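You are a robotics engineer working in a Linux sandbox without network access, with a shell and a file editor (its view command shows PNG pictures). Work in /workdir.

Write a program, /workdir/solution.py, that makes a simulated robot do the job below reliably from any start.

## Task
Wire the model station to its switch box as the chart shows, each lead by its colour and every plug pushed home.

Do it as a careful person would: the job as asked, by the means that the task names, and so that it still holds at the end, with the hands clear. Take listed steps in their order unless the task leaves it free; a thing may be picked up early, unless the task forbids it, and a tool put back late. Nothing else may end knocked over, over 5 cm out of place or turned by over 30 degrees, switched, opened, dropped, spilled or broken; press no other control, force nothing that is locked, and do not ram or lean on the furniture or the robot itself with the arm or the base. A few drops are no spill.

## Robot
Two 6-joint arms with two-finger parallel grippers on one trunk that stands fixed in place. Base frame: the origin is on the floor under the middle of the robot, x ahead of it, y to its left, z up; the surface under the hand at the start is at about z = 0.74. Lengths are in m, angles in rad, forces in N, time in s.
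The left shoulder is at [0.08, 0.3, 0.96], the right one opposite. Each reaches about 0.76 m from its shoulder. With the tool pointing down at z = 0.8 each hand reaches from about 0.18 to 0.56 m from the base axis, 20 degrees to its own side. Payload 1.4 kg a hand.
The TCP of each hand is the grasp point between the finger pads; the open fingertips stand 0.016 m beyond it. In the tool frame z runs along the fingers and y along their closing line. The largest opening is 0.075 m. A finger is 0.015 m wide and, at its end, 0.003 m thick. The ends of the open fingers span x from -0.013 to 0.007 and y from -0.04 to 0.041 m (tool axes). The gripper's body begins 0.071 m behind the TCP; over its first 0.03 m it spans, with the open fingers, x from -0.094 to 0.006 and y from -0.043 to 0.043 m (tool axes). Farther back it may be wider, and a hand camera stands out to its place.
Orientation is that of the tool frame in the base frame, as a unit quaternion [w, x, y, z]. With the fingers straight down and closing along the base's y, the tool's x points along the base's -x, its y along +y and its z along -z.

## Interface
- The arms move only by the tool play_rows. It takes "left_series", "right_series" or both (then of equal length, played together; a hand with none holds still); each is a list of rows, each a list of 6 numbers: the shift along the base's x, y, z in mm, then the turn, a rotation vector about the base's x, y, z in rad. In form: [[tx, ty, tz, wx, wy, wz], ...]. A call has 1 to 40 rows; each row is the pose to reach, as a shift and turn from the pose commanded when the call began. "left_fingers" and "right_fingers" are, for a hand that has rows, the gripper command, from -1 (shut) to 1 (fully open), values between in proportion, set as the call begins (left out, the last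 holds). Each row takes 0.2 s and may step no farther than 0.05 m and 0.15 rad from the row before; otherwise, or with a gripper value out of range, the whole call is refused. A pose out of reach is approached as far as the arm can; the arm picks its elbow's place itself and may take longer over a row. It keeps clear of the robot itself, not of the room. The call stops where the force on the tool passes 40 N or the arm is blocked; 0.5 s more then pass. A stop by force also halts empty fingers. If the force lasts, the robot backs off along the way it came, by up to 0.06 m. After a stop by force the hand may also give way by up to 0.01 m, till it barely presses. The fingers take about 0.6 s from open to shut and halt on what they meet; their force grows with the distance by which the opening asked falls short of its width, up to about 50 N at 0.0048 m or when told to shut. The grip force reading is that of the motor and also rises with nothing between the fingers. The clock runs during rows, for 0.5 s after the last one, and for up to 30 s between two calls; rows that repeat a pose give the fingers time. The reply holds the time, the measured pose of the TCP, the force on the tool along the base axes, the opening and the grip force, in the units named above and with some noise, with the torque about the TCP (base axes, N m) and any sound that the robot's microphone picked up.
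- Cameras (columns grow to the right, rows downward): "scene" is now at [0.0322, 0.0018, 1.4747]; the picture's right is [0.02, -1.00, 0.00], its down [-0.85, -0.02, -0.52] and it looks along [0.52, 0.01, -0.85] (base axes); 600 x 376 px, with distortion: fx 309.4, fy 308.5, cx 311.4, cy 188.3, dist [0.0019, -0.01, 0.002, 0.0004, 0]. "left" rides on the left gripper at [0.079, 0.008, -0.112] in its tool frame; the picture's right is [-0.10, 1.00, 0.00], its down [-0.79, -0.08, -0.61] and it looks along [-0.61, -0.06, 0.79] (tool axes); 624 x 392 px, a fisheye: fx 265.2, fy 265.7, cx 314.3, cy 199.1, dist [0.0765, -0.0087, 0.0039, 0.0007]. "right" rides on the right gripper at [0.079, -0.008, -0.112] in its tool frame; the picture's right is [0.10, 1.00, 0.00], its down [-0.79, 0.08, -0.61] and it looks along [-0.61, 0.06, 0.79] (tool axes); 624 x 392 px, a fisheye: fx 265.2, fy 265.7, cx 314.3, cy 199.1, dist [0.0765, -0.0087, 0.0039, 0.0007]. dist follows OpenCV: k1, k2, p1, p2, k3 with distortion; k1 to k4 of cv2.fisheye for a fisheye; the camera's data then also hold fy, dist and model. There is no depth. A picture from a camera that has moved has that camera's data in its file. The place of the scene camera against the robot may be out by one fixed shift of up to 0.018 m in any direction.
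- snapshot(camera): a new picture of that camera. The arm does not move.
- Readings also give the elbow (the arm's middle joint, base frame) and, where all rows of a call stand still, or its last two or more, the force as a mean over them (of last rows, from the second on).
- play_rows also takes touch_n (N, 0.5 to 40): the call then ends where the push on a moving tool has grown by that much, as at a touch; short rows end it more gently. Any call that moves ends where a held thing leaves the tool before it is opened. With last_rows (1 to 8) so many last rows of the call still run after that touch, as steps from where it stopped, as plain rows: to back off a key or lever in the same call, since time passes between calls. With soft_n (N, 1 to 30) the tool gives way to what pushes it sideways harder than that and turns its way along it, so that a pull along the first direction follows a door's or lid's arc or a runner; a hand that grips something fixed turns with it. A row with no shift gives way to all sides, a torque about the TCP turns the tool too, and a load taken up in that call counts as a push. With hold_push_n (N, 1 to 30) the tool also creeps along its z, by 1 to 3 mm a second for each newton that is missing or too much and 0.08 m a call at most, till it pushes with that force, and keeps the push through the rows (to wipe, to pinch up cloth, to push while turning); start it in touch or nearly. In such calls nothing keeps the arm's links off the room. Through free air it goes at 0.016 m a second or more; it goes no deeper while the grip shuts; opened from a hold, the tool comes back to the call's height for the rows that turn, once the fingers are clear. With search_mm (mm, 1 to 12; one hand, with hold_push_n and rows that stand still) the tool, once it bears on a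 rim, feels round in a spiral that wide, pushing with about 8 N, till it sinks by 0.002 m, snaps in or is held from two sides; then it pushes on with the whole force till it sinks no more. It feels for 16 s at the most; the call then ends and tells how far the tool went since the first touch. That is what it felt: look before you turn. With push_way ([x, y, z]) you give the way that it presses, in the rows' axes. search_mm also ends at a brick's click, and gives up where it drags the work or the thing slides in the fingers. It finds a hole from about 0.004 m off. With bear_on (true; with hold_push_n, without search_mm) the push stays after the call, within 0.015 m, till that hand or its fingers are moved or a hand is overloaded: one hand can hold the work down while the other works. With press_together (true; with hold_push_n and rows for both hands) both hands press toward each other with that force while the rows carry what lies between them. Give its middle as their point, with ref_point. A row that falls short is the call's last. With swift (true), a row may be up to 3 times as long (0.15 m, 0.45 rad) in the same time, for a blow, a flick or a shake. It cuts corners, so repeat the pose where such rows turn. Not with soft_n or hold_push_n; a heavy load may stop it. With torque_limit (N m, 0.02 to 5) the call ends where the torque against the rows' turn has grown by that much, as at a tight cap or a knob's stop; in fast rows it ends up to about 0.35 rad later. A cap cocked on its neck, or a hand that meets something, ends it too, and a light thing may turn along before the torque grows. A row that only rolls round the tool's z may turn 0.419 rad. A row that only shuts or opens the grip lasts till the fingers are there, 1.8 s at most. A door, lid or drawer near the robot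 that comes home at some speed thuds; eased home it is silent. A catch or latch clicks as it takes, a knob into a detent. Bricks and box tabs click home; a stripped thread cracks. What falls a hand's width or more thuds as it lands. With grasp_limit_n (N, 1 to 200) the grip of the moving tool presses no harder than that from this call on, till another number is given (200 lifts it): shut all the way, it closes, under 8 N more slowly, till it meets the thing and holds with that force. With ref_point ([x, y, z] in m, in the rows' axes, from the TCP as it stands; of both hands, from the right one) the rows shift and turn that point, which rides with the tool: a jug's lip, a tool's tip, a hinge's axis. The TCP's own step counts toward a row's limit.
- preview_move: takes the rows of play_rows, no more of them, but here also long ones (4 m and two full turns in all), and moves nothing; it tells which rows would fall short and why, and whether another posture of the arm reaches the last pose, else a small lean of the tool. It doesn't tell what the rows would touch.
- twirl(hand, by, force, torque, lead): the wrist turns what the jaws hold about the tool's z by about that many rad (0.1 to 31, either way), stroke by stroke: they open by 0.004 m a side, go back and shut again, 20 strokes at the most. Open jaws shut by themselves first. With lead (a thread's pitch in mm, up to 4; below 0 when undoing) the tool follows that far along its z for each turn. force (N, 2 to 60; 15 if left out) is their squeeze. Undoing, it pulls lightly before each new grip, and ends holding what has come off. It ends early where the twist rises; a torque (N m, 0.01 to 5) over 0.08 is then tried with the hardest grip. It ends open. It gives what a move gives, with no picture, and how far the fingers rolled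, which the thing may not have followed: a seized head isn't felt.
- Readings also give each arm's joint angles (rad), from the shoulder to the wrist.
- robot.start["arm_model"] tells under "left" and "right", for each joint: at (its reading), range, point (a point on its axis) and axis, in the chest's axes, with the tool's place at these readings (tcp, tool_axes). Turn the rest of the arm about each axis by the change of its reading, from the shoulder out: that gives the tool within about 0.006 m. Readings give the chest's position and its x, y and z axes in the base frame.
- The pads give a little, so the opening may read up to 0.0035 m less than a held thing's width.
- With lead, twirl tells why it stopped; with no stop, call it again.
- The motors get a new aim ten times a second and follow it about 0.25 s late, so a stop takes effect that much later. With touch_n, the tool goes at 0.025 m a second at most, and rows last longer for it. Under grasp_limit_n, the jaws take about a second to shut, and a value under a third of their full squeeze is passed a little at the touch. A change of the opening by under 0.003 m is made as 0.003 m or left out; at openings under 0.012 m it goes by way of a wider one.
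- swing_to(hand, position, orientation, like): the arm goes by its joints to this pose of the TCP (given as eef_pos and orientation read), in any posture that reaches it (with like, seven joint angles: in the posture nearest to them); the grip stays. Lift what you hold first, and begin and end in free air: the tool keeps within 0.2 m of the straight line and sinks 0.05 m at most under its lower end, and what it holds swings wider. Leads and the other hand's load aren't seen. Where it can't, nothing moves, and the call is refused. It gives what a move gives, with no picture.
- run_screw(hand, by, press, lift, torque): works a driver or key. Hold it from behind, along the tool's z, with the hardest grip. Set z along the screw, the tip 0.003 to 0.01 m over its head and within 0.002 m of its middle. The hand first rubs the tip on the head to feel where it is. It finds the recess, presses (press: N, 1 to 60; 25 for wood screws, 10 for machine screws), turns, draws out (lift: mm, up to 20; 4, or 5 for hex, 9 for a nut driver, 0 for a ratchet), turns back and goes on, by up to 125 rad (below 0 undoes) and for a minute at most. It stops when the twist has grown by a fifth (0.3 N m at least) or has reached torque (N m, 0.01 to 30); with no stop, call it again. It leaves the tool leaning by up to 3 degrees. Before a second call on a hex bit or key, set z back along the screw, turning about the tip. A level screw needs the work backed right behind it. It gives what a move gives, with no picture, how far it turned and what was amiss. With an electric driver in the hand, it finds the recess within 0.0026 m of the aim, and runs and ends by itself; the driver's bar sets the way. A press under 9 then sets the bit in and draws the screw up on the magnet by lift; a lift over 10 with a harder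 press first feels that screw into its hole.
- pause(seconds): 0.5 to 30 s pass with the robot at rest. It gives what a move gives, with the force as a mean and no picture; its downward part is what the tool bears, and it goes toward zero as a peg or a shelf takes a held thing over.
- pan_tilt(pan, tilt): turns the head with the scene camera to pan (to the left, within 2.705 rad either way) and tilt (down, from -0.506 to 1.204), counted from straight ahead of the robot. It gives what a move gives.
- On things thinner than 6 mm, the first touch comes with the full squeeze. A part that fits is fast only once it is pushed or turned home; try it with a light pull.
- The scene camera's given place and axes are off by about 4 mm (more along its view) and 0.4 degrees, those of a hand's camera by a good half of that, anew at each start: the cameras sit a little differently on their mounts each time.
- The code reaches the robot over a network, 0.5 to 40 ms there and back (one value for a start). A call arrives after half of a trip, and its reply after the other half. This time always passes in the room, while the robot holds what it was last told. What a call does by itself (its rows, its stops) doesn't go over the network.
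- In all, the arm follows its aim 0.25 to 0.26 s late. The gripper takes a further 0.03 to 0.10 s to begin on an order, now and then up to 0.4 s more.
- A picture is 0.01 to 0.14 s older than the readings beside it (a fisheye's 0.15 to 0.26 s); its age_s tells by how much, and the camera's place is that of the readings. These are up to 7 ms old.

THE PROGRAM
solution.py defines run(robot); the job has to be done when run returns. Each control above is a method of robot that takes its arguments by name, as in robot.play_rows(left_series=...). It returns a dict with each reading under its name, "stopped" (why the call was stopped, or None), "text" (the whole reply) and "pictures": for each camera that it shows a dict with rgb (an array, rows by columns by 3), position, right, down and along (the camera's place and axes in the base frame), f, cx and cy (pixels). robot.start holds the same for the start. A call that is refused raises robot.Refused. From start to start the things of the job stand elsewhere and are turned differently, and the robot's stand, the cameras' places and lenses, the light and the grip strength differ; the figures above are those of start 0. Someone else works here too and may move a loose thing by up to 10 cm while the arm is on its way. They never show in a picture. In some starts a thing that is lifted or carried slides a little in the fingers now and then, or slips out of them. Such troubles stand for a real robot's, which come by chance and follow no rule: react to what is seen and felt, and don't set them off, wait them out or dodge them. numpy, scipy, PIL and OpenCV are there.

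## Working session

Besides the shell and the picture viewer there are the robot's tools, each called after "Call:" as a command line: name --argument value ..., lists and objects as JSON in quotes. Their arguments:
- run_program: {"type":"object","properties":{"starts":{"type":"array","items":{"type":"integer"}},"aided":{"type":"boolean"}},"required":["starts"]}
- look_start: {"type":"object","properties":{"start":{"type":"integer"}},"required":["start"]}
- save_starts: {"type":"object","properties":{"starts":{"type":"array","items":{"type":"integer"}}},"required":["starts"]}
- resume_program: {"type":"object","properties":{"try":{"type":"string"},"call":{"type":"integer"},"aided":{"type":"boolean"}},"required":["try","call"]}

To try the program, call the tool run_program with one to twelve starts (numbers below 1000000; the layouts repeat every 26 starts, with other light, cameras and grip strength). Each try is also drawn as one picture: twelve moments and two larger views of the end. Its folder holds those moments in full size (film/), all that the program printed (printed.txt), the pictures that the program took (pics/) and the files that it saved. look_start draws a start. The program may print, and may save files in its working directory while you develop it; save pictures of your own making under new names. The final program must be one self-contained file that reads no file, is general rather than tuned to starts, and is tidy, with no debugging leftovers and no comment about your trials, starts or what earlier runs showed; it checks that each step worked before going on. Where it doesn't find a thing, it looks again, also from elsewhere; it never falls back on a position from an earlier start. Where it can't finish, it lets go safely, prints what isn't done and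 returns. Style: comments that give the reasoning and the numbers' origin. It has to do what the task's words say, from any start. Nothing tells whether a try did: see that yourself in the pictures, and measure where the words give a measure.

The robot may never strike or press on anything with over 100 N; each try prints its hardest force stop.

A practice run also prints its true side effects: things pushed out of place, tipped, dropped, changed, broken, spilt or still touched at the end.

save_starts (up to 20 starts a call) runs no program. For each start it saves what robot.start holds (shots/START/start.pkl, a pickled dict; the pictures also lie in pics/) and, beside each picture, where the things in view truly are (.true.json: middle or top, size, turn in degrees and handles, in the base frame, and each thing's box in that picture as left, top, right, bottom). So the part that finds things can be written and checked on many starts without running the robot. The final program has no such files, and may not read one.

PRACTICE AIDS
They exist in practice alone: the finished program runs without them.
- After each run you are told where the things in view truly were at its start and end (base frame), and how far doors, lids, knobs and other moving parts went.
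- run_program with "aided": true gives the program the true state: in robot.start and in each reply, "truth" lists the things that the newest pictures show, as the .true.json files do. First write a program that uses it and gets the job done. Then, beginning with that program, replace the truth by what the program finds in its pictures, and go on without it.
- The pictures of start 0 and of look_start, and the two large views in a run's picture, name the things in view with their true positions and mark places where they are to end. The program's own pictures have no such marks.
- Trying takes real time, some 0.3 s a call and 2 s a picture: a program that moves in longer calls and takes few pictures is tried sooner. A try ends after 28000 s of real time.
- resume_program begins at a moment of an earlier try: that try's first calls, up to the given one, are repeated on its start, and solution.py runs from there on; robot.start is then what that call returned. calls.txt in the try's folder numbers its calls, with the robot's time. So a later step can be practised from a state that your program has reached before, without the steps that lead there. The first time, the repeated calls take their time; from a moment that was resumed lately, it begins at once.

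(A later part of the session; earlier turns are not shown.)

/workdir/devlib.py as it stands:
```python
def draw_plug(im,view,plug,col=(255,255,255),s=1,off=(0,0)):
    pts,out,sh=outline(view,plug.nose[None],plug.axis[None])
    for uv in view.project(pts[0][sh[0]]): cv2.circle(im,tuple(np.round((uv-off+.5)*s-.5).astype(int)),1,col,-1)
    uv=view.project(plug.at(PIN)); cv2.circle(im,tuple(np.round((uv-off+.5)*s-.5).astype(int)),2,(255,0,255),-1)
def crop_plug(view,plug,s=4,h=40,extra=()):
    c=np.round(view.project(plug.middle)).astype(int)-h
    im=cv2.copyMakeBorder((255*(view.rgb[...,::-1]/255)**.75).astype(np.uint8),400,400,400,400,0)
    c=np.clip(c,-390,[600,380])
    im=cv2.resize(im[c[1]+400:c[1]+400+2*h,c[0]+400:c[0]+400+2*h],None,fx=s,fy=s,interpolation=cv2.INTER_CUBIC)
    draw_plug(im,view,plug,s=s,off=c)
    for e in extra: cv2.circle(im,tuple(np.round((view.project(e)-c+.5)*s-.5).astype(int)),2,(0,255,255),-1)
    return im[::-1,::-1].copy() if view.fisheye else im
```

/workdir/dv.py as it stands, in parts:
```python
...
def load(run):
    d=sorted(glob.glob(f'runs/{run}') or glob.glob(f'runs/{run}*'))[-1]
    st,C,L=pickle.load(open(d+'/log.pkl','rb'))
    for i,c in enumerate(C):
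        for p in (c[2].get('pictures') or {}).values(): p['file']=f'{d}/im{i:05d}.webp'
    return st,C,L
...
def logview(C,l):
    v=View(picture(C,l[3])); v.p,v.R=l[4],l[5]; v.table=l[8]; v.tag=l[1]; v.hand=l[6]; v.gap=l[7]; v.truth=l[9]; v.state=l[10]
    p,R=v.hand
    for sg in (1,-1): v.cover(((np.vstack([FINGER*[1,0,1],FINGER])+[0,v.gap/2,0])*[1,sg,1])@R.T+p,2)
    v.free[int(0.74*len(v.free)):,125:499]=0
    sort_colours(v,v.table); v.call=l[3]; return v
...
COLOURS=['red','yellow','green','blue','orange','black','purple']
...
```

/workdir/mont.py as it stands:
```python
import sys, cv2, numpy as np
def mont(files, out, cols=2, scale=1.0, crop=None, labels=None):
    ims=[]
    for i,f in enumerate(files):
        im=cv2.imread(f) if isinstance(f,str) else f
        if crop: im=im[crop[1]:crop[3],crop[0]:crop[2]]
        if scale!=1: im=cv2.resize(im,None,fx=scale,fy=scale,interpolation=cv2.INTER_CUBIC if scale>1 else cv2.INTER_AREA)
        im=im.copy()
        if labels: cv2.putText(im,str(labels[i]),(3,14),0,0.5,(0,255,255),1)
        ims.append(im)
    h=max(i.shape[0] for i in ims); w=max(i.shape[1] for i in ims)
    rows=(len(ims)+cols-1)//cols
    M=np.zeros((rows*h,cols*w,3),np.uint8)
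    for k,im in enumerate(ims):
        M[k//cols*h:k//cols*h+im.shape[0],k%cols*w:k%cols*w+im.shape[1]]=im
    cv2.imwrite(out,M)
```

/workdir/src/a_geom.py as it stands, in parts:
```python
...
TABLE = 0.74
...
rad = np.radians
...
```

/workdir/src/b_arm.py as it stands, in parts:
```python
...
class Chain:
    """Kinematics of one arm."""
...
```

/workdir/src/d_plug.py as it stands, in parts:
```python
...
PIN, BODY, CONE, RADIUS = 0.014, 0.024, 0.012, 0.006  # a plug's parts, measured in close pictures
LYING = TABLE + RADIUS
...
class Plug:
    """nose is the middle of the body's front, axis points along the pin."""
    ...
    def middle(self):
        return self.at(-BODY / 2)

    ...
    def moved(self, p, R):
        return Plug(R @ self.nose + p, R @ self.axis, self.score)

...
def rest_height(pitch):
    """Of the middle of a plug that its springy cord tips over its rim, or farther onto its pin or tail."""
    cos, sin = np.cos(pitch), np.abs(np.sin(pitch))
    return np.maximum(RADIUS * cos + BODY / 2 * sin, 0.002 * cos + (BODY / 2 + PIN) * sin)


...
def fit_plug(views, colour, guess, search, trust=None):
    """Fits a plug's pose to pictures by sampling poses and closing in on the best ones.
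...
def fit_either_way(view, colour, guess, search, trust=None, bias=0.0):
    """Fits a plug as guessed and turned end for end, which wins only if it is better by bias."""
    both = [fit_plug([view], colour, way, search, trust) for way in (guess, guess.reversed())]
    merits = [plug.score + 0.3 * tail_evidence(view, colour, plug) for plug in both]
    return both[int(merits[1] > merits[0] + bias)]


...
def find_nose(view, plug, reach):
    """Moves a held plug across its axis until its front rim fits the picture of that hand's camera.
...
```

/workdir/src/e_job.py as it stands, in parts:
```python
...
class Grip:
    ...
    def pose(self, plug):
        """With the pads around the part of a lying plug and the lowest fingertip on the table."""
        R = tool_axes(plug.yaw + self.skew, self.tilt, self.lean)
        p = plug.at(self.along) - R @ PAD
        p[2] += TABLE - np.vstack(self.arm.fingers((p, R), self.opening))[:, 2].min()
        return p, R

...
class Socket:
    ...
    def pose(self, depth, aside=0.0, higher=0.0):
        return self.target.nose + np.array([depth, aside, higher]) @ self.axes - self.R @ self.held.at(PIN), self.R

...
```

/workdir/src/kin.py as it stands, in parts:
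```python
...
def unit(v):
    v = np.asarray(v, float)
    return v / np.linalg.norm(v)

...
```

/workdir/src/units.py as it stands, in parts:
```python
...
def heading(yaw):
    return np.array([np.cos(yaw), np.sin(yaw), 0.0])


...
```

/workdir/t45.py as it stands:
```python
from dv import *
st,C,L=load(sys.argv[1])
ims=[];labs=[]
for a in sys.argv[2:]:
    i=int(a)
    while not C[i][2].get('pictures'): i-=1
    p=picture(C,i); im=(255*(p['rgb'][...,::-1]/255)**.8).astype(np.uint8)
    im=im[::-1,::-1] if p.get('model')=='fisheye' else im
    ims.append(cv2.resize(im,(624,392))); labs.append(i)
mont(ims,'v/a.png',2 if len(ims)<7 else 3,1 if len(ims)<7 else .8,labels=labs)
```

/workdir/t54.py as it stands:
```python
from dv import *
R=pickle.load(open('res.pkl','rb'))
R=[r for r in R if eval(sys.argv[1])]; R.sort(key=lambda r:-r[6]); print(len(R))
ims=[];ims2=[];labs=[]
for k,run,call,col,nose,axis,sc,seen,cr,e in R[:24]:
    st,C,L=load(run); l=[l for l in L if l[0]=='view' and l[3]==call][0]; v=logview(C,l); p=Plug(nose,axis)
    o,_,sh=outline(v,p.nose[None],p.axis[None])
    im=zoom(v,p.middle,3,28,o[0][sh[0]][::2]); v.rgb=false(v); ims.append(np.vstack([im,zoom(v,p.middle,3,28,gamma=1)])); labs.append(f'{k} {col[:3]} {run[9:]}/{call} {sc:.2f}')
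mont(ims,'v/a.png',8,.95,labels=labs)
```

View /workdir/v/a.png

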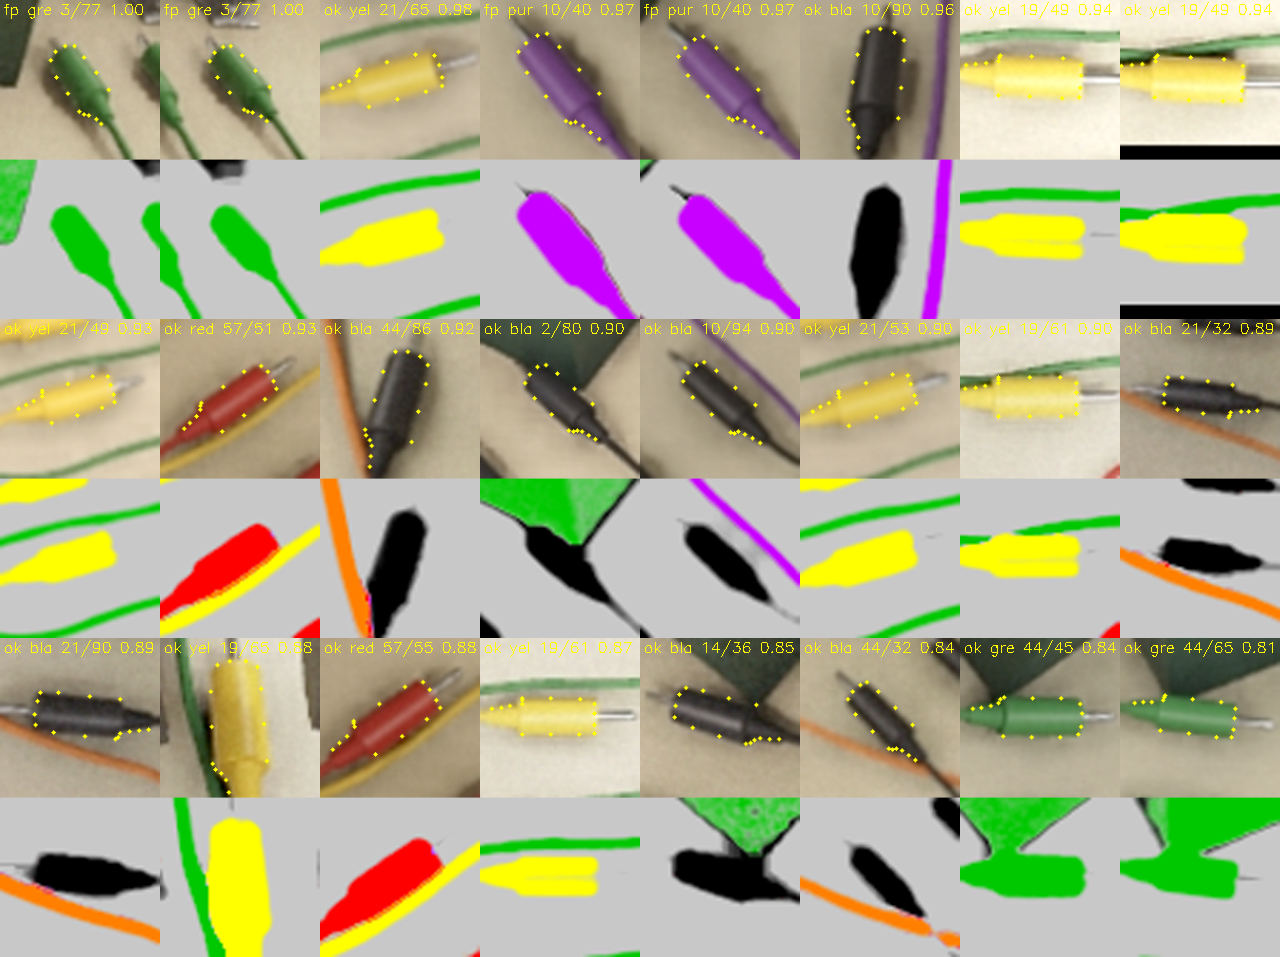

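```bash
cd /workdir && cat > t55.py <<'E'
from dv import *
R=pickle.load(open('res.pkl','rb')); cons=pickle.load(open('cons2.pkl','rb'))
rows=[]
for run in cons:
    st,C,L=load(run)
    for l in [l for l in L if l[0]=='view']:
        e=[r[9] for r in R if r[1]==run and r[2]==l[3] and r[6]>.8 and np.linalg.norm(r[4]-l[4])<.27 and unit(l[4]-r[4])[2]>.6]
        e2=[r[9] for r in R if r[1]==run and r[2]==l[3] and r[6]>.8]
        if e2: rows.append((run,l[3],l[11],l[12],np.median(e or e2)*1000,l[4],len(e)))
for t in (True,False): print(t,np.percentile([r[4] for r in rows if r[2]==t],[50,80,95,100]),sum(r[2]==t for r in rows))
for r in sorted(rows,key=lambda r:-r[4])[:12]: print(r)
E
python t55.py; grep -E " cal | rig " runs/018_start10/dev.txt; grep -E "^(3|4)[0-9] spot purple" runs/018_start10/dev.txt
```

```text
True [1.3956 2.6106 4.1245 6.5342] 93
False [ 2.4497  3.9873  5.7851 14.1926] 61
('018_start10', 40, False, None, np.float64(14.192569693261413), array([ 0.477 , -0.2667,  0.9621]), 2)
('018_start3', 77, False, None, np.float64(12.598403213335319), array([0.568 , 0.419 , 0.8966]), 2)
('018_start14', 78, False, None, np.float64(7.78993455591556), array([ 0.4235, -0.4275,  0.9689]), 3)
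('018_start3', 82, True, (13, 13, 0.22605712143055187), np.float64(6.534176145569048), array([ 0.4217, -0.4035,  0.962 ]), 2)
('018_start57', 84, False, None, np.float64(5.785097376934758), array([ 0.5422, -0.3457,  0.8409]), 0)
('018_start3', 86, False, None, np.float64(5.717184700572361), array([ 0.5388, -0.4902,  0.8311]), 0)
('018_start21', 73, False, None, np.float64(5.5321824848281755), array([0.5736, 0.5544, 0.836 ]), 0)
('018_start3', 49, False, None, np.float64(5.3198001682740115), array([0.4312, 0.3215, 0.9632]), 3)
('018_start57', 88, False, None, np.float64(5.255789351812586), array([ 0.4659, -0.3741,  0.9008]), 2)
('018_start17', 42, True, (22, 22, 0.14118276455828682), np.float64(5.010023435323333), array([ 0.2551, -0.0815,  0.9803]), 0)
('018_start2', 38, False, None, np.float64(4.673132620367382), array([ 0.4458, -0.276 ,  0.9265]), 4)
('018_start17', 84, False, None, np.float64(4.283400848158265), array([ 0.5462, -0.5112,  0.8308]), 0)
4 rig [0.5160 0.1032 -0.0100] 0.9265
6 cal left 1 (22 22 0.269)
8 cal left 2 (20 20 0.2373)
10 cal left 3 (18 18 0.2199)
12 cal left 4 (20 20 0.2865)
14 cal left 5 (7 7 0.259)
16 cal left 6 (8 8 0.196)
19 cal right 1 (22 22 0.2781)
21 cal right 2 (20 20 0.2414)
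23 cal right 3 (19 19 0.2791)
25 cal right 4 (20 20 0.3106)
27 cal right 4 None
29 cal right 4 None
31 cal right 5 (22 22 0.4072)
33 cal right 6 (20 20 0.28)
35 spot purple ()
37 spot purple (([0.4741 -0.1597 0.7459] 73 0.75 -1 0) ([0.5127 -0.1698 0.7459] 73 0.71 -1 0))
39 spot purple (([0.5144 -0.1691 0.7459] 75 0.84 0 0) ([0.4758 -0.1594 0.7459] 76 0.76 0 0))
41 spot purple (([0.5287 -0.1719 0.7459] 75 0.75 0 0) ([0.4901 -0.1622 0.7459] 76 0.63 0 0))
43 spot purple (([0.4752 -0.1617 0.7459] 76 0.84 -1 0) ([0.5142 -0.1718 0.7459] 76 0.82 -1 0))
46 spot purple ()
48 spot purple ()
```

```bash
cd /workdir && cat > t56.py <<'E'
from dv import *
for run,call in (('018_start10',40),('018_start10',38),('018_start3',77),('018_start3',79)):
    st,C,L=load(run)
    l=[l for l in L if l[0]=='view' and l[3]==call][0]
    m=[m for m in L if m[0]=='move' and m[4]==call-1][0]
    p=C[call][2]['pictures'][l[2]]
    print(run,call,'cmd',m[2],'q',m[3],len(C[call-1][1][l[2]+'_series']),p['age_s'],np.array(p['position']),l[4],l[11], l[10][6:12] if l[2]=='left' else l[10][24:36])
E
python t56.py; grep -E " cal |spot blue \(\(" runs/018_start3/dev.txt | cut -c1-150; python t45.py 018_start10 38 40 26 28
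```

```text
018_start10 40 cmd [ 0.1595  1.1192  0.5301  1.2106  1.5312 -0.2049] q [ 0.1622  1.1134  0.53    1.21    1.5327 -0.2021] 9 0.209 [ 0.4877 -0.2607  0.9606] [ 0.477  -0.2667  0.9621] False [-0.0132 -0.0037  0.0091  0.0575 -0.0021  0.0065  0.      0.0005  0.0009  0.016   0.0057 -0.0008]
018_start10 38 cmd [ 0.2791  0.7576  1.2158  1.0911  1.5715 -0.0919] q [ 0.2824  0.7535  1.2142  1.0917  1.5729 -0.0842] 8 0.194 [ 0.3906 -0.223   0.975 ] [ 0.3817 -0.2287  0.9792] True [-0.0132 -0.0037  0.0091  0.0575 -0.0021  0.0065  0.      0.0005  0.0009  0.016   0.0057 -0.0008]
018_start3 77 cmd [-0.0171  1.2175  0.4836  1.2607  1.1648 -1.2923] q [-0.0129  1.2183  0.4706  1.2668  1.1715 -1.2888] 8 0.193 [0.5812 0.3969 0.9094] [0.568  0.419  0.8966] False [-0.0399  0.004   0.0038  0.0391 -0.0152 -0.0026]
018_start3 79 cmd [-0.0171  1.2187  0.6638  1.0792  1.1648 -1.2922] q [-0.0114  1.223   0.6593  1.0846  1.1705 -1.2883] 4 0.188 [0.5812 0.3958 0.8595] [0.567  0.4178 0.8468] False [-0.0399  0.004   0.0038  0.0391 -0.0152 -0.0026]
6 cal left 1 (22 22 0.3419)
8 cal left 2 (20 20 0.227)
10 cal left 3 (18 18 0.2818)
12 cal left 4 (20 20 0.2886)
14 cal left 4 None
16 cal left 4 None
18 cal left 5 (22 22 0.3644)
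20 cal left 6 (20 20 0.2739)
23 cal right 1 (22 22 0.4189)
25 cal right 2 (19 20 0.3226)
27 cal right 3 (18 18 0.3434)
29 cal right 4 (20 20 0.3261)
31 cal right 5 (9 9 0.2956)
33 cal right 6 (7 7 0.2003)
48 spot blue (([0.5678 0.2779 0.7459] -72 0.8 -1 0.6) ([0.6059 0.2901 0.7459] -72 0.65 -1 0.9))
50 spot blue (([0.5983 0.2925 0.7459] -72 0.86 0 0) ([0.5614 0.2809 0.7459] -73 0.89 0 0))
58 spot blue (([0.5668 0.2758 0.7460] -65 0.43 -1 0.1))
64 spot blue (([0.5589 0.2831 0.7459] -70 0.81 -1 0) ([0.5944 0.2963 0.7460] -63 0.4 -1 0.3))
70 spot blue (([0.5635 0.2803 0.7459] -70 0.73 -1 0.3) ([0.6019 0.2930 0.7459] -67 0.72 -1 0.3))
76 spot blue (([0.5987 0.2971 0.7459] -72 0.9 0 0) ([0.5619 0.2849 0.7459] -72 0.88 0 0))
```

View /workdir/v/a.png

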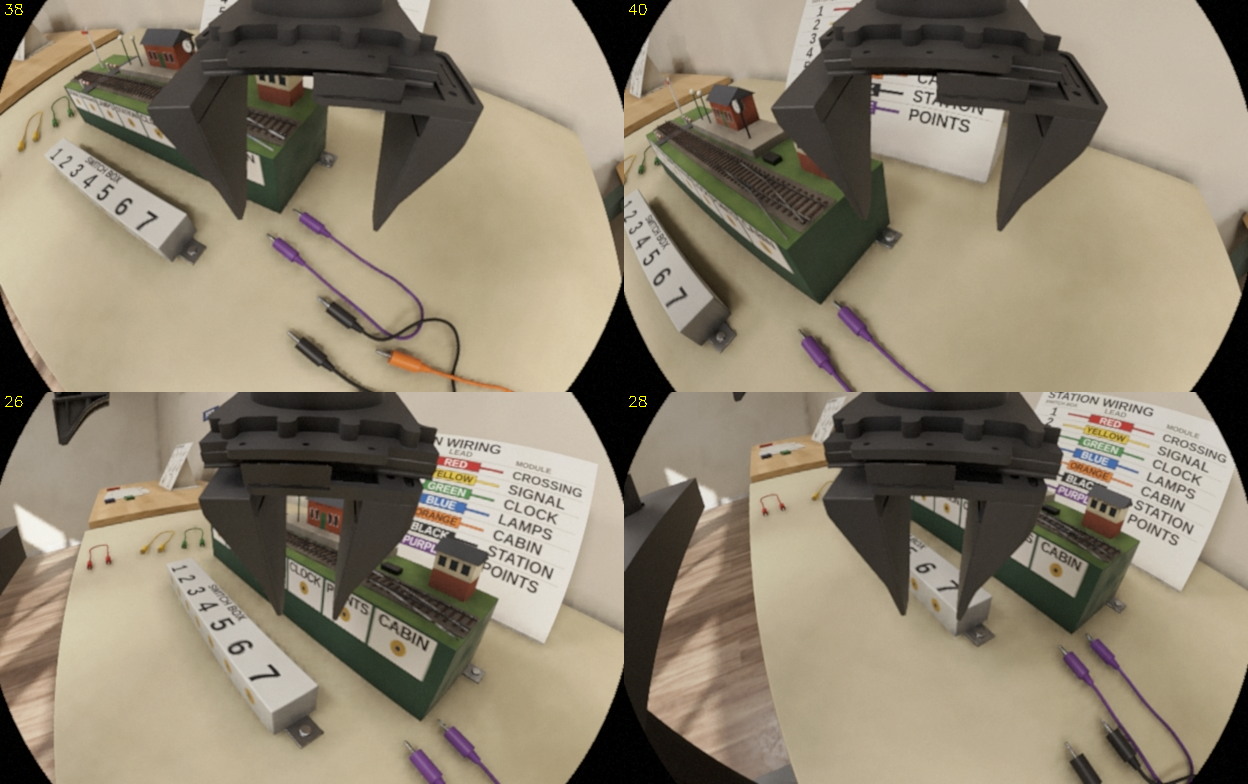

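```bash
cd /workdir && cat > t57.py <<'E'
from dv import *
st,C,L=load(sys.argv[1])
for m in L:
    if m[0]=='move' and int(sys.argv[2])<=m[4]<=int(sys.argv[3]):
        ch=Chain(st['arm_model'][m[1]],np.array(st['chest position'])); r=C[m[4]][2]
        print(m[4],'cmd',(ch.pose(m[2])[0]*1000).round(1),'got',(ch.pose(m[3])[0]*1000).round(1),'dq',((m[2]-m[3])*1000).round().astype(int),'F',r[m[1]+'_force'],r[m[1]+'_finger_gap'])
print(m[3])
E
python t57.py 017_start8 266 277;  python t57.py 017_start8 239 258
```

```text
267 cmd [227.8 151.4 781.1] got [237.8 152.2 781.6] dq [ 42  20 -16  40  20  44] F [-0.7, 0.5, 1.3] 0.0281
269 cmd [223.7 152.2 776.4] got [233.  153.4 776.9] dq [ 43  22 -18  37  23  47] F [0.2, -1.0, 0.4] 0.0281
270 cmd [225.2 152.2 772.9] got [233.7 152.7 773.3] dq [ 39  23 -20  41  20  36] F [-0.5, 0.7, 0.1] 0.0281
271 cmd [225.9 151.3 770.1] got [233.6 152.8 770.4] dq [ 39  22 -21  39  21  36] F [-0.6, 1.8, 0.5] 0.0281
272 cmd [226.4 150.8 765.2] got [234.7 151.6 765. ] dq [ 39  16 -16  38  21  35] F [-1.0, 0.2, 0.4] 0.0281
273 cmd [225.9 151.3 760.3] got [235.7 150.6 761.3] dq [ 39  18 -11  35  20  35] F [1.2, 0.2, 0.5] 0.0281
274 cmd [224.4 152.9 755.7] got [233.4 153.1 757.1] dq [ 39  27 -21  42  20  35] F [-0.3, 0.4, 0.7] 0.0281
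275 cmd [224.4 150.8 753.3] got [233.6 153.  756.6] dq [ 41  30 -16  24  14  37] F [-1.2, 1.3, 4.3] 0.0281
276 cmd [224.4 150.8 753.3] got [230.8 152.6 756.6] dq [ 36  29 -16  17  19  29] F [-0.8, 0.5, 4.2] 0.0111
277 cmd [227.3 174.8 781.3] got [237.2 174.6 780.7] dq [ 41  11 -10  40  22  41] F [0.1, -1.3, -0.9] 0.0111
332
239 cmd [320.1  20.2 773.4] got [292.9  29.1 770.1] dq [-13  -8 -12 -78  46   1] F [-4.5, 1.1, -0.2] 0.0111
240 cmd [350.7  16.7 778.3] got [295.8  29.7 770.6] dq [ -32  -10  -33 -137   92   -1] F [-9.5, 1.1, 0.6] 0.0111
241 cmd [374.7  12.7 784.6] got [297.6  30.2 770.5] dq [ -42  -18  -40 -200  132   -4] F [-12.3, -0.5, 2.2] 0.0111
242 cmd [397.5   9.1 792.4] got [298.5  30.4 770.7] dq [ -53  -22  -54 -256  169   -8] F [-16.0, 0.4, 2.2] 0.0111
243 cmd [419.1   6.2 801.7] got [299.6  30.7 771. ] dq [ -61  -27  -65 -311  208   -8] F [-18.4, -0.6, 3.1] 0.0111
244 cmd [440.5   4.2 812.6] got [300.7  30.6 770.9] dq [ -73  -34  -73 -368  243  -10] F [-19.0, -2.0, 2.8] 0.0111
245 cmd [461.5   3.  824.9] got [301.9  31.  771. ] dq [ -81  -41  -82 -426  281  -12] F [-22.7, -1.2, 2.2] 0.0111
246 cmd [307.6  28.1 771. ] got [294.3  29.5 770.8] dq [-10  -5  -1 -37  27   3] F [-2.0, -2.0, 0.8] 0.0111
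247 cmd [307.6  28.1 771. ] got [294.3  27.  771.3] dq [-12  -2  -4 -27  34  -1] F [-1.9, -2.3, 2.3] 0.02
248 cmd [292.3  29.4 773.8] got [291.2  27.8 772.8] dq [-2 -5  2  3  8  1] F [0.3, -0.4, -0.4] 0.02
249 cmd [293.6  29.4 775.1] got [291.1  28.5 773.1] dq [ 1 -8  1  0 16  4] F [-1.1, -0.2, -0.9] 0.02
250 cmd [294.9  28.8 776.2] got [293.6  28.8 774.2] dq [-1 -8  4 -2  4  4] F [1.0, -0.7, -0.4] 0.02
251 cmd [294.4  28.1 776.5] got [293.4  28.2 774.2] dq [-2 -7  0  1 -1 -1] F [0.7, -1.4, 0.0] 0.02
252 cmd [294.4  28.1 776.5] got [293.4  27.9 774.3] dq [-1 -7  0  3  3  0] F [0.5, -1.0, -0.2] 0.0107
253 cmd [377.6  10.  792.4] got [300.5  29.7 774. ] dq [ -38  -26  -42 -199  131   -2] F [-11.1, 1.5, 0.5] 0.0107
254 cmd [402.7   6.7 800.8] got [301.8  30.1 774.2] dq [ -52  -27  -61 -255  167   -9] F [-14.3, 0.2, 1.0] 0.0107
255 cmd [424.6   4.  810.6] got [302.9  30.4 774.3] dq [ -60  -33  -71 -312  208   -9] F [-18.2, 0.3, 1.8] 0.0107
256 cmd [446.2   2.2 822. ] got [304.1  30.5 774.6] dq [ -72  -40  -77 -374  242  -11] F [-21.1, 1.5, 1.4] 0.0107
257 cmd [467.1   1.3 834.8] got [296.2  30.  775.1] dq [ -83  -48  -91 -449  316  -16] F [-3.8, 0.4, 0.0] 0.0107
258 cmd [296.2  30.  775.1] got [297.3  29.3 774.9] dq [-2  1  0  6 -6 -2] F [-1.1, -0.3, -0.3] 0.0107
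332
```

```bash
cd /workdir && grep -E "^[0-9]+ (held|nose|push|eased)" runs/017_start8/dev.txt | sed -E 's/([0-9]\.[0-9]{4})[0-9]*/\1/g' | cut -c1-175 | awk '!/ push (14|17) /' | head -60
```

```text
83 held [-0.0210 0.0000 0.0093] [-1.0000 -0.0000 0.0016] 0.0111
102 nose [-0.0210 0.0000 0.0093] [-0.0196 0.0009 0.0081] 0.4365 True (([0.2740 -0.2980 0.7460] 90) ([0.2950 -0.1060 0.7590] 90))
116 push 11 22 [9.9 -0.0 -0.1] [-14.6 -1.5 1.0]  (([0.2750 -0.2970 0.7460] 90) ([0.2900 -0.0920 0.7580] 91))
119 push 20 22 [10.1 0.3 0.0] [-24.7 -3.5 4.2]  (([0.2750 -0.2970 0.7460] 90) ([0.2900 -0.0920 0.7580] 91))
120 push 22 22 [9.9 0.1 0.2] [-22.3 0.3 3.0]  (([0.2750 -0.2970 0.7460] 90) ([0.2900 -0.0920 0.7580] 91))
121 eased [9.8 0.1 0.2] 0.0111 
127 push 11 22 [11.5 -1.0 0.2] [-10.7 -1.7 0.8]  (([0.2750 -0.2970 0.7460] 90) ([0.2900 -0.0920 0.7580] 91))
130 push 20 22 [14.5 -0.9 0.2] [-20.5 -1.5 0.6]  (([0.2750 -0.2970 0.7460] 90) ([0.2900 -0.0920 0.7580] 91))
131 push 22 22 [14.5 -0.9 0.7] [-23.1 -1.7 1.4] : snap (([0.2750 -0.2970 0.7460] 90) ([0.2900 -0.0920 0.7580] 91))
133 eased [14.7 -1.2 1.0] 0.0111 : snap
153 held [-0.0210 0.0000 0.0044] [-1.0000 0.0000 0.0027] 0.0111
172 nose [-0.0210 0.0000 0.0044] [-0.0235 -0.0004 0.0079] 0.2771 True (([0.2950 -0.0350 0.7540] 89) ([0.2460 0.0990 0.7460] 90))
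186 push 11 24 [10.6 1.7 -1.0] [-12.3 0.5 0.4]  (([0.2910 -0.0490 0.7570] 90) ([0.2450 0.0990 0.7460] 90))
190 eased [13.6 1.2 -0.9] 0.0111 : snap
209 held [-0.0212 0.0000 0.0076] [-1.0000 -0.0000 0.0001] 0.0111
228 nose [-0.0212 0.0000 0.0076] [-0.0210 -0.0002 0.0070] 0.3704 True (([0.4350 0.1940 0.7460] 90) ([0.2950 0.0490 0.7580] 90))
242 push 11 23 [10.6 1.8 -0.2] [-12.3 -0.5 2.2]  (([0.4350 0.1940 0.7460] 90) ([0.2900 0.0340 0.7570] 90))
245 push 20 23 [10.6 1.9 0.2] [-19.0 -2.0 2.8]  (([0.4350 0.1940 0.7460] 90) ([0.2900 0.0340 0.7570] 90))
246 push 23 23 [10.8 2.3 0.2] [-22.7 -1.2 2.2]  (([0.4350 0.1940 0.7460] 90) ([0.2900 0.0340 0.7570] 90))
247 eased [10.4 1.3 0.0] 0.0111 
254 push 11 23 [13.7 1.3 -0.2] [-11.1 1.5 0.5]  (([0.4350 0.1940 0.7460] 90) ([0.2900 0.0340 0.7570] 90))
257 push 20 23 [14.1 1.8 0.3] [-21.1 1.5 1.4]  (([0.4350 0.1940 0.7460] 90) ([0.2900 0.0340 0.7570] 90))
278 held [-0.0215 0.0000 0.0090] [-0.9999 0.0000 0.0113] 0.0111
297 nose [-0.0215 0.0000 0.0090] [-0.0204 -0.0002 0.0073] 0.5412 True (([0.3420 0.2490 0.7490] 73) ([0.2950 0.0630 0.7580] 90))
311 push 11 22 [10.7 1.6 -0.1] [-12.0 0.5 1.6]  (([0.3420 0.2490 0.7490] 73) ([0.2940 0.0760 0.7580] 91))
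314 push 20 22 [11.2 2.1 0.0] [-22.6 0.5 5.0]  (([0.3420 0.2490 0.7490] 73) ([0.2940 0.0760 0.7580] 91))
315 push 22 22 [11.1 2.3 -0.0] [-25.6 0.9 6.2]  (([0.3420 0.2490 0.7490] 73) ([0.2940 0.0760 0.7580] 91))
316 eased [11.0 1.4 -0.1] 0.0111 
324 push 11 22 [13.4 0.9 -0.4] [-12.7 0.2 1.9]  (([0.3420 0.2490 0.7490] 73) ([0.2940 0.0760 0.7580] 91))
327 push 20 22 [13.4 1.5 -0.5] [-23.1 1.9 3.7]  (([0.3420 0.2490 0.7490] 73) ([0.2940 0.0760 0.7580] 91))
328 push 22 22 [13.3 1.7 -0.4] [-23.9 -0.2 5.1]  (([0.3420 0.2490 0.7490] 73) ([0.2940 0.0760 0.7580] 91))
329 eased [13.4 0.6 -0.2] 0.0111 
```

```bash
cd /workdir
cat > t58.py <<'E'
import re,sys,glob,collections
for d in sorted(glob.glob(f'runs/{sys.argv[1]}_start*'),key=lambda d:int(d.split('start')[1])):
    out=[];tilt=None;done=False;f=None
    for l in open(d+'/dev.txt'):
        m=re.match(r'\d+ grip .*?\[([-\d.]+) ',l)
        if m: tilt=int(float(m.group(1)))
        m=re.match(r'\d+ push (\d+) (\d+)',l)
        if m: f=m.group(1)+('' if 'snap' in l else 'x')
        if (' eased ' in l or 'blocked' in l) and f: out.append(f+('B' if 'blocked' in l else '')+('' if tilt==35 else f'/{tilt}')); f=None
    print(d[5:],' '.join(out[:26]))
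E
python t58.py 016
```

```text
016_start0 11 21 17 11 17 14 17 11 11 22x/0 23x/0 25x/0 25x/0 11 17 25x/15 25x/15 25x/15 25x/15 25x/15 25x/15
016_start2 17 23x 17 11 25x 25x 25x 23 14 11 11 20 11/31 17 17 11 20x 20x 22x 22x 11 21x 21x 11 21x 21x
016_start3 14 20x 20x 17 14/25 14 17/25 11 14/25 17 20/25 17
016_start4 17 17 11 17 14 14 22x 22 17 17 14 14
016_start8 21x/0 11/0 20xB/0 20xB/0 22x/0 22x/0 24x/0 24x/0 23x/0 23x/0 24x/0 24x/0 11 24x/0 24x/0 24x/0 20xB/0 24x/0 24x/0 24x/0 24x/0 25x 17 11 23/15 24x/15
016_start10 14 23x 23x 11 11 11 11 18x/15 14/15 14 20x/0 14/0 11 11/31 20x 14 20x/7 14/7 14 21x/31 21x/31 22x/31 22x/31 17/31
016_start13 11 11 14 17 17 14 11 17 17 14 14 21x 14 17 14
016_start14 17/15 14 14/15 21x/25 21x/25 14/25 14/31 14/15 17
016_start16 11/0 11 23x/0 14/0 23x/0 11/0 20/0 24x/0 23/0 14
016_start17 11 21x 21x 11 17 14/7 11 17 11 20 20x/31 21/31 17 11 14
016_start19 21x/0 21x/0 17/0 20xB/0 23x/0 23x/0 21x 21x 22x/0 14/0 23x/0 22/0 11 11 24x/0 23x/0 23x/0 11/0 11 21x/0 17/0
016_start21 11 14 14 17 11 11/15 20 11 21x 21x 17 17 21x 22x 11
```

```bash
cd /workdir && cat > t59.py <<'E'
# two-view fits with free height and pitch on flat plugs
from dv import *
cons=pickle.load(open('cons2.pkl','rb')); rows=[]
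for run in cons:
    st,C,L=load(run); V=[l for l in L if l[0]=='view']
    for a,b in zip(V,V[1:]):
        if a[7]<.04 and b[7]<.04 and b[3]==a[3]+2:
            va,vb=logview(C,a),logview(C,b); pad=b[6][0]+b[6][1]@[0,0,.011]
            e,col,x,y,yaw=min((np.hypot(x-pad[0],y-pad[1]),col,x,y,yaw) for col,pl in cons[run].items() for x,y,yaw,*_ in pl)
            ax=heading(rad(yaw)); g=Plug(np.array([x,y,LYING])+ax*BODY/2,ax)
            p1=fit_either_way(va,col,g,(0.006,0.005,1e-4,0.1,0.2),(0.03,0.03,1e-4,0.5,0.2),0.1)
            p2=fit_plug([va,vb],col,p1,(0.004,0.001,0.004,0.04,0.12),(0.03,0.02,0.008,0.3,0.25))
            rows.append((col,p1.score,p2.score,np.degrees(p1.pitch),np.degrees(p2.pitch),(p2.middle[2]-TABLE-rest_height(p2.pitch))*1000,(a[4][2]-b[4][2])*1000,a[11],b[11],run,b[3],p1.axis@ax))
for col in COLOURS:
    A=np.array([r[1:6] for r in rows if r[0]==col]); print(col,len(A),A.mean(0).round(2),A.std(0).round(2),A[:,:2].min(0).round(2))
for r in rows:
    if abs(r[4])>4 or r[2]<.7 or abs(r[5])>4 or r[-1]<.9: print(r[0],np.round(r[1:7],2),r[7:11])
E
python t59.py; cat > t60.py <<'E'
from dv import *
for run in ('017_start8','017_start0','015_start8'):
    st,C,L=load(run)
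    for h in L:
        if h[0]=='held' and h[1]=='touch':
            l=[l for l in L if l[0]=='view' and l[3]==h[3]][0]; v=logview(C,l)
            p=Plug(h[4],h[5]).moved(*v.hand); n=find_nose(v,p,0.006); print(run,h[2],((n.nose-p.nose)*1000).round(2),round(n.score,2),end=' | ')
E
python t60.py
```

```text
red 10 [ 0.94  0.93 12.48  9.27  1.41] [0.06 0.04 3.71 3.06 4.72] [0.82 0.88]
yellow 10 [ 0.97  0.94 10.9   7.28  1.4 ] [0.03 0.03 3.27 3.36 3.62] [0.91 0.89]
green 10 [ 1.    0.98  8.64  8.07 -2.12] [0.01 0.02 1.55 2.07 2.79] [0.98 0.93]
blue 10 [ 1.    0.92 -0.05  1.65 -2.67] [0.01 0.14 3.18 4.03 2.69] [0.98 0.51]
orange 10 [ 0.93  0.9  12.69  7.87  0.87] [0.04 0.03 4.16 4.43 4.15] [0.85 0.82]
black 10 [ 0.86  0.85 -4.87 -0.72 -4.85] [0.11 0.07 4.52 4.63 2.72] [0.61 0.73]
purple 10 [ 0.98  0.95  7.58  6.76 -2.02] [0.02 0.03 2.56 2.93 2.73] [0.95 0.9 ]
red [ 1.    0.99 16.67 10.17 -0.36 64.27] (True, True, '018_start10', 61)
yellow [ 0.96  0.89 10.13  7.33  1.88 60.49] (False, False, '018_start10', 67)
green [ 1.    0.99 10.58  9.2  -2.6  63.76] (False, False, '018_start10', 73)
purple [ 1.    0.97  7.74  8.17 -1.92 63.7 ] (False, False, '018_start10', 86)
orange [ 0.94  0.82 14.5  14.71 -5.82 61.18] (False, False, '018_start10', 98)
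red [ 0.94  0.92 14.74 13.66 -3.12 65.17] (True, True, '018_start14', 57)
yellow [ 0.98  0.96 12.68 12.04 -3.26 64.18] (True, False, '018_start14', 63)
green [ 1.    0.99  8.26 10.17 -3.67 60.58] (False, False, '018_start14', 69)
blue [ 1.    0.97  4.69  8.81 -7.93 39.53] (False, False, '018_start14', 75)
purple [ 0.98  0.92 10.6   8.01 -0.62 58.33] (False, False, '018_start14', 82)
orange [ 0.97  0.94 13.88  8.03  0.17 65.09] (True, True, '018_start14', 94)
red [ 0.82  0.88  5.39  3.48 10.22 64.43] (False, False, '018_start16', 59)
yellow [ 0.95  0.92  5.4   2.17  5.54 64.47] (False, False, '018_start16', 65)
green [ 1.    0.97  7.64 10.22 -5.59 63.42] (False, False, '018_start16', 71)
blue [ 1.    0.95 -6.7  -2.42 -5.   62.89] (False, False, '018_start16', 77)
purple [ 0.95  0.9   8.99  5.95  1.52 42.86] (False, False, '018_start16', 84)
black [  0.77   0.78 -14.    -4.26  -7.57  64.4 ] (False, False, '018_start16', 90)
orange [ 0.88  0.89  8.08  4.16  7.79 64.99] (True, True, '018_start16', 96)
red [ 0.97  0.89 15.86 12.79 -3.1  63.37] (True, True, '018_start17', 59)
yellow [ 0.99  0.94 12.48  6.53  1.68 63.4 ] (True, True, '018_start17', 65)
green [ 1.    0.98  9.24  7.11 -1.85 62.46] (True, False, '018_start17', 71)
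purple [ 0.99  0.98  4.96  6.5  -1.63 24.52] (False, False, '018_start17', 84)
black [ 0.79  0.8  -5.62 -2.65 -5.12 62.21] (True, True, '018_start17', 90)
orange [ 0.85  0.92  7.36  1.58  6.72 63.64] (True, True, '018_start17', 96)
red [ 0.89  0.9   7.6   5.71  9.38 63.27] (True, True, '018_start19', 59)
yellow [ 0.91  0.93  5.35  4.21  6.55 64.2 ] (False, False, '018_start19', 65)
green [ 0.98  0.98  5.27  3.01  5.63 63.71] (True, True, '018_start19', 71)
black [ 0.84  0.84 -8.19 -7.07 -1.87 63.16] (False, False, '018_start19', 90)
orange [ 0.91  0.9   7.59  0.49  5.69 64.01] (False, False, '018_start19', 96)
red [ 1.    0.98 12.18  7.49 -0.11 66.28] (True, True, '018_start2', 59)
yellow [ 0.91  0.94  9.18  3.88  6.64 62.87] (False, False, '018_start2', 65)
green [ 1.    0.98  8.35  7.85 -1.79 63.53] (False, False, '018_start2', 71)
purple [ 0.97  0.92  9.09  7.56 -3.68 65.06] (False, False, '018_start2', 84)
black [ 0.94  0.91  2.3   6.13 -3.19 62.98] (True, True, '018_start2', 90)
orange [ 0.97  0.95 12.87  8.92 -0.95 62.11] (True, True, '018_start2', 96)
red [ 0.93  0.89  8.59  7.72  4.5  62.11] (True, True, '018_start21', 57)
yellow [ 0.98  0.96 13.99 12.06 -3.16 58.91] (False, False, '018_start21', 63)
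green [ 1.    0.99  9.65  7.85 -2.07 64.49] (True, True, '018_start21', 69)
purple [ 1.    0.96  8.44  7.45 -3.71 65.17] (False, False, '018_start21', 82)
black [ 0.96  0.92 -0.3   5.15 -6.1  66.6 ] (False, False, '018_start21', 88)
orange [ 0.97  0.92 11.99  7.39 -1.01 61.47] (True, True, '018_start21', 94)
red [ 0.97  0.93 15.25  8.98  0.92 64.2 ] (True, True, '018_start3', 61)
yellow [ 0.99  0.91 10.8   4.78  1.11 63.49] (True, False, '018_start3', 67)
green [ 0.99  0.93  8.5   7.85 -3.34 64.52] (False, False, '018_start3', 73)
blue [ 0.99  0.51 -3.   -6.17 -2.1  49.82] (False, False, '018_start3', 79)
purple [ 0.99  0.98  9.5   8.43 -2.82 64.82] (False, False, '018_start3', 86)
black [  0.61   0.73  -8.45  -8.62 -10.8   63.65] (True, True, '018_start3', 92)
orange [ 0.92  0.9  11.76  8.84 -1.05 63.09] (True, True, '018_start3', 98)
red [ 0.99  0.97 13.99 10.84 -1.58 63.11] (True, True, '018_start44', 57)
yellow [ 0.99  0.97 13.67  9.91 -1.5  61.77] (True, False, '018_start44', 63)
green [ 1.    0.99  7.9   7.1  -3.22 64.73] (False, False, '018_start44', 69)
blue [ 1.    1.   -0.75  2.79 -4.8  58.04] (False, False, '018_start44', 75)
purple [ 1.    0.99  9.52  8.89 -2.58 60.61] (False, False, '018_start44', 82)
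black [ 0.94  0.95 -2.34  1.35 -4.01 60.37] (True, False, '018_start44', 88)
orange [ 0.93  0.9  19.36 12.42 -0.86 63.83] (True, True, '018_start44', 94)
red [ 0.89  0.89 14.5  11.86 -2.7  63.41] (True, False, '018_start57', 59)
yellow [ 0.98  0.96 15.28  9.87 -1.52 65.53] (True, True, '018_start57', 65)
green [ 1.    0.99 11.02 10.33 -2.73 60.52] (False, False, '018_start57', 71)
blue [ 1.    0.99  1.2   5.54 -4.31 66.16] (False, False, '018_start57', 77)
purple [ 1.    0.99  4.79  8.32 -7.54 64.17] (False, False, '018_start57', 84)
black [ 0.84  0.87 -4.46  0.7  -5.75 61.02] (False, False, '018_start57', 90)
orange [ 0.92  0.9  19.52 12.16 -1.95 66.32] (True, True, '018_start57', 96)
017_start8 orange [0. 0. 0.] 0.32 | 017_start8 blue [0.   0.26 0.24] 0.24 | 017_start8 yellow [0. 0. 0.] 0.29 | 017_start8 red [0. 0. 0.] 0.41 | 017_start0 orange [0. 0. 0.] 0.26 | 017_start0 red [0.   0.04 0.25] 0.36 | 
```

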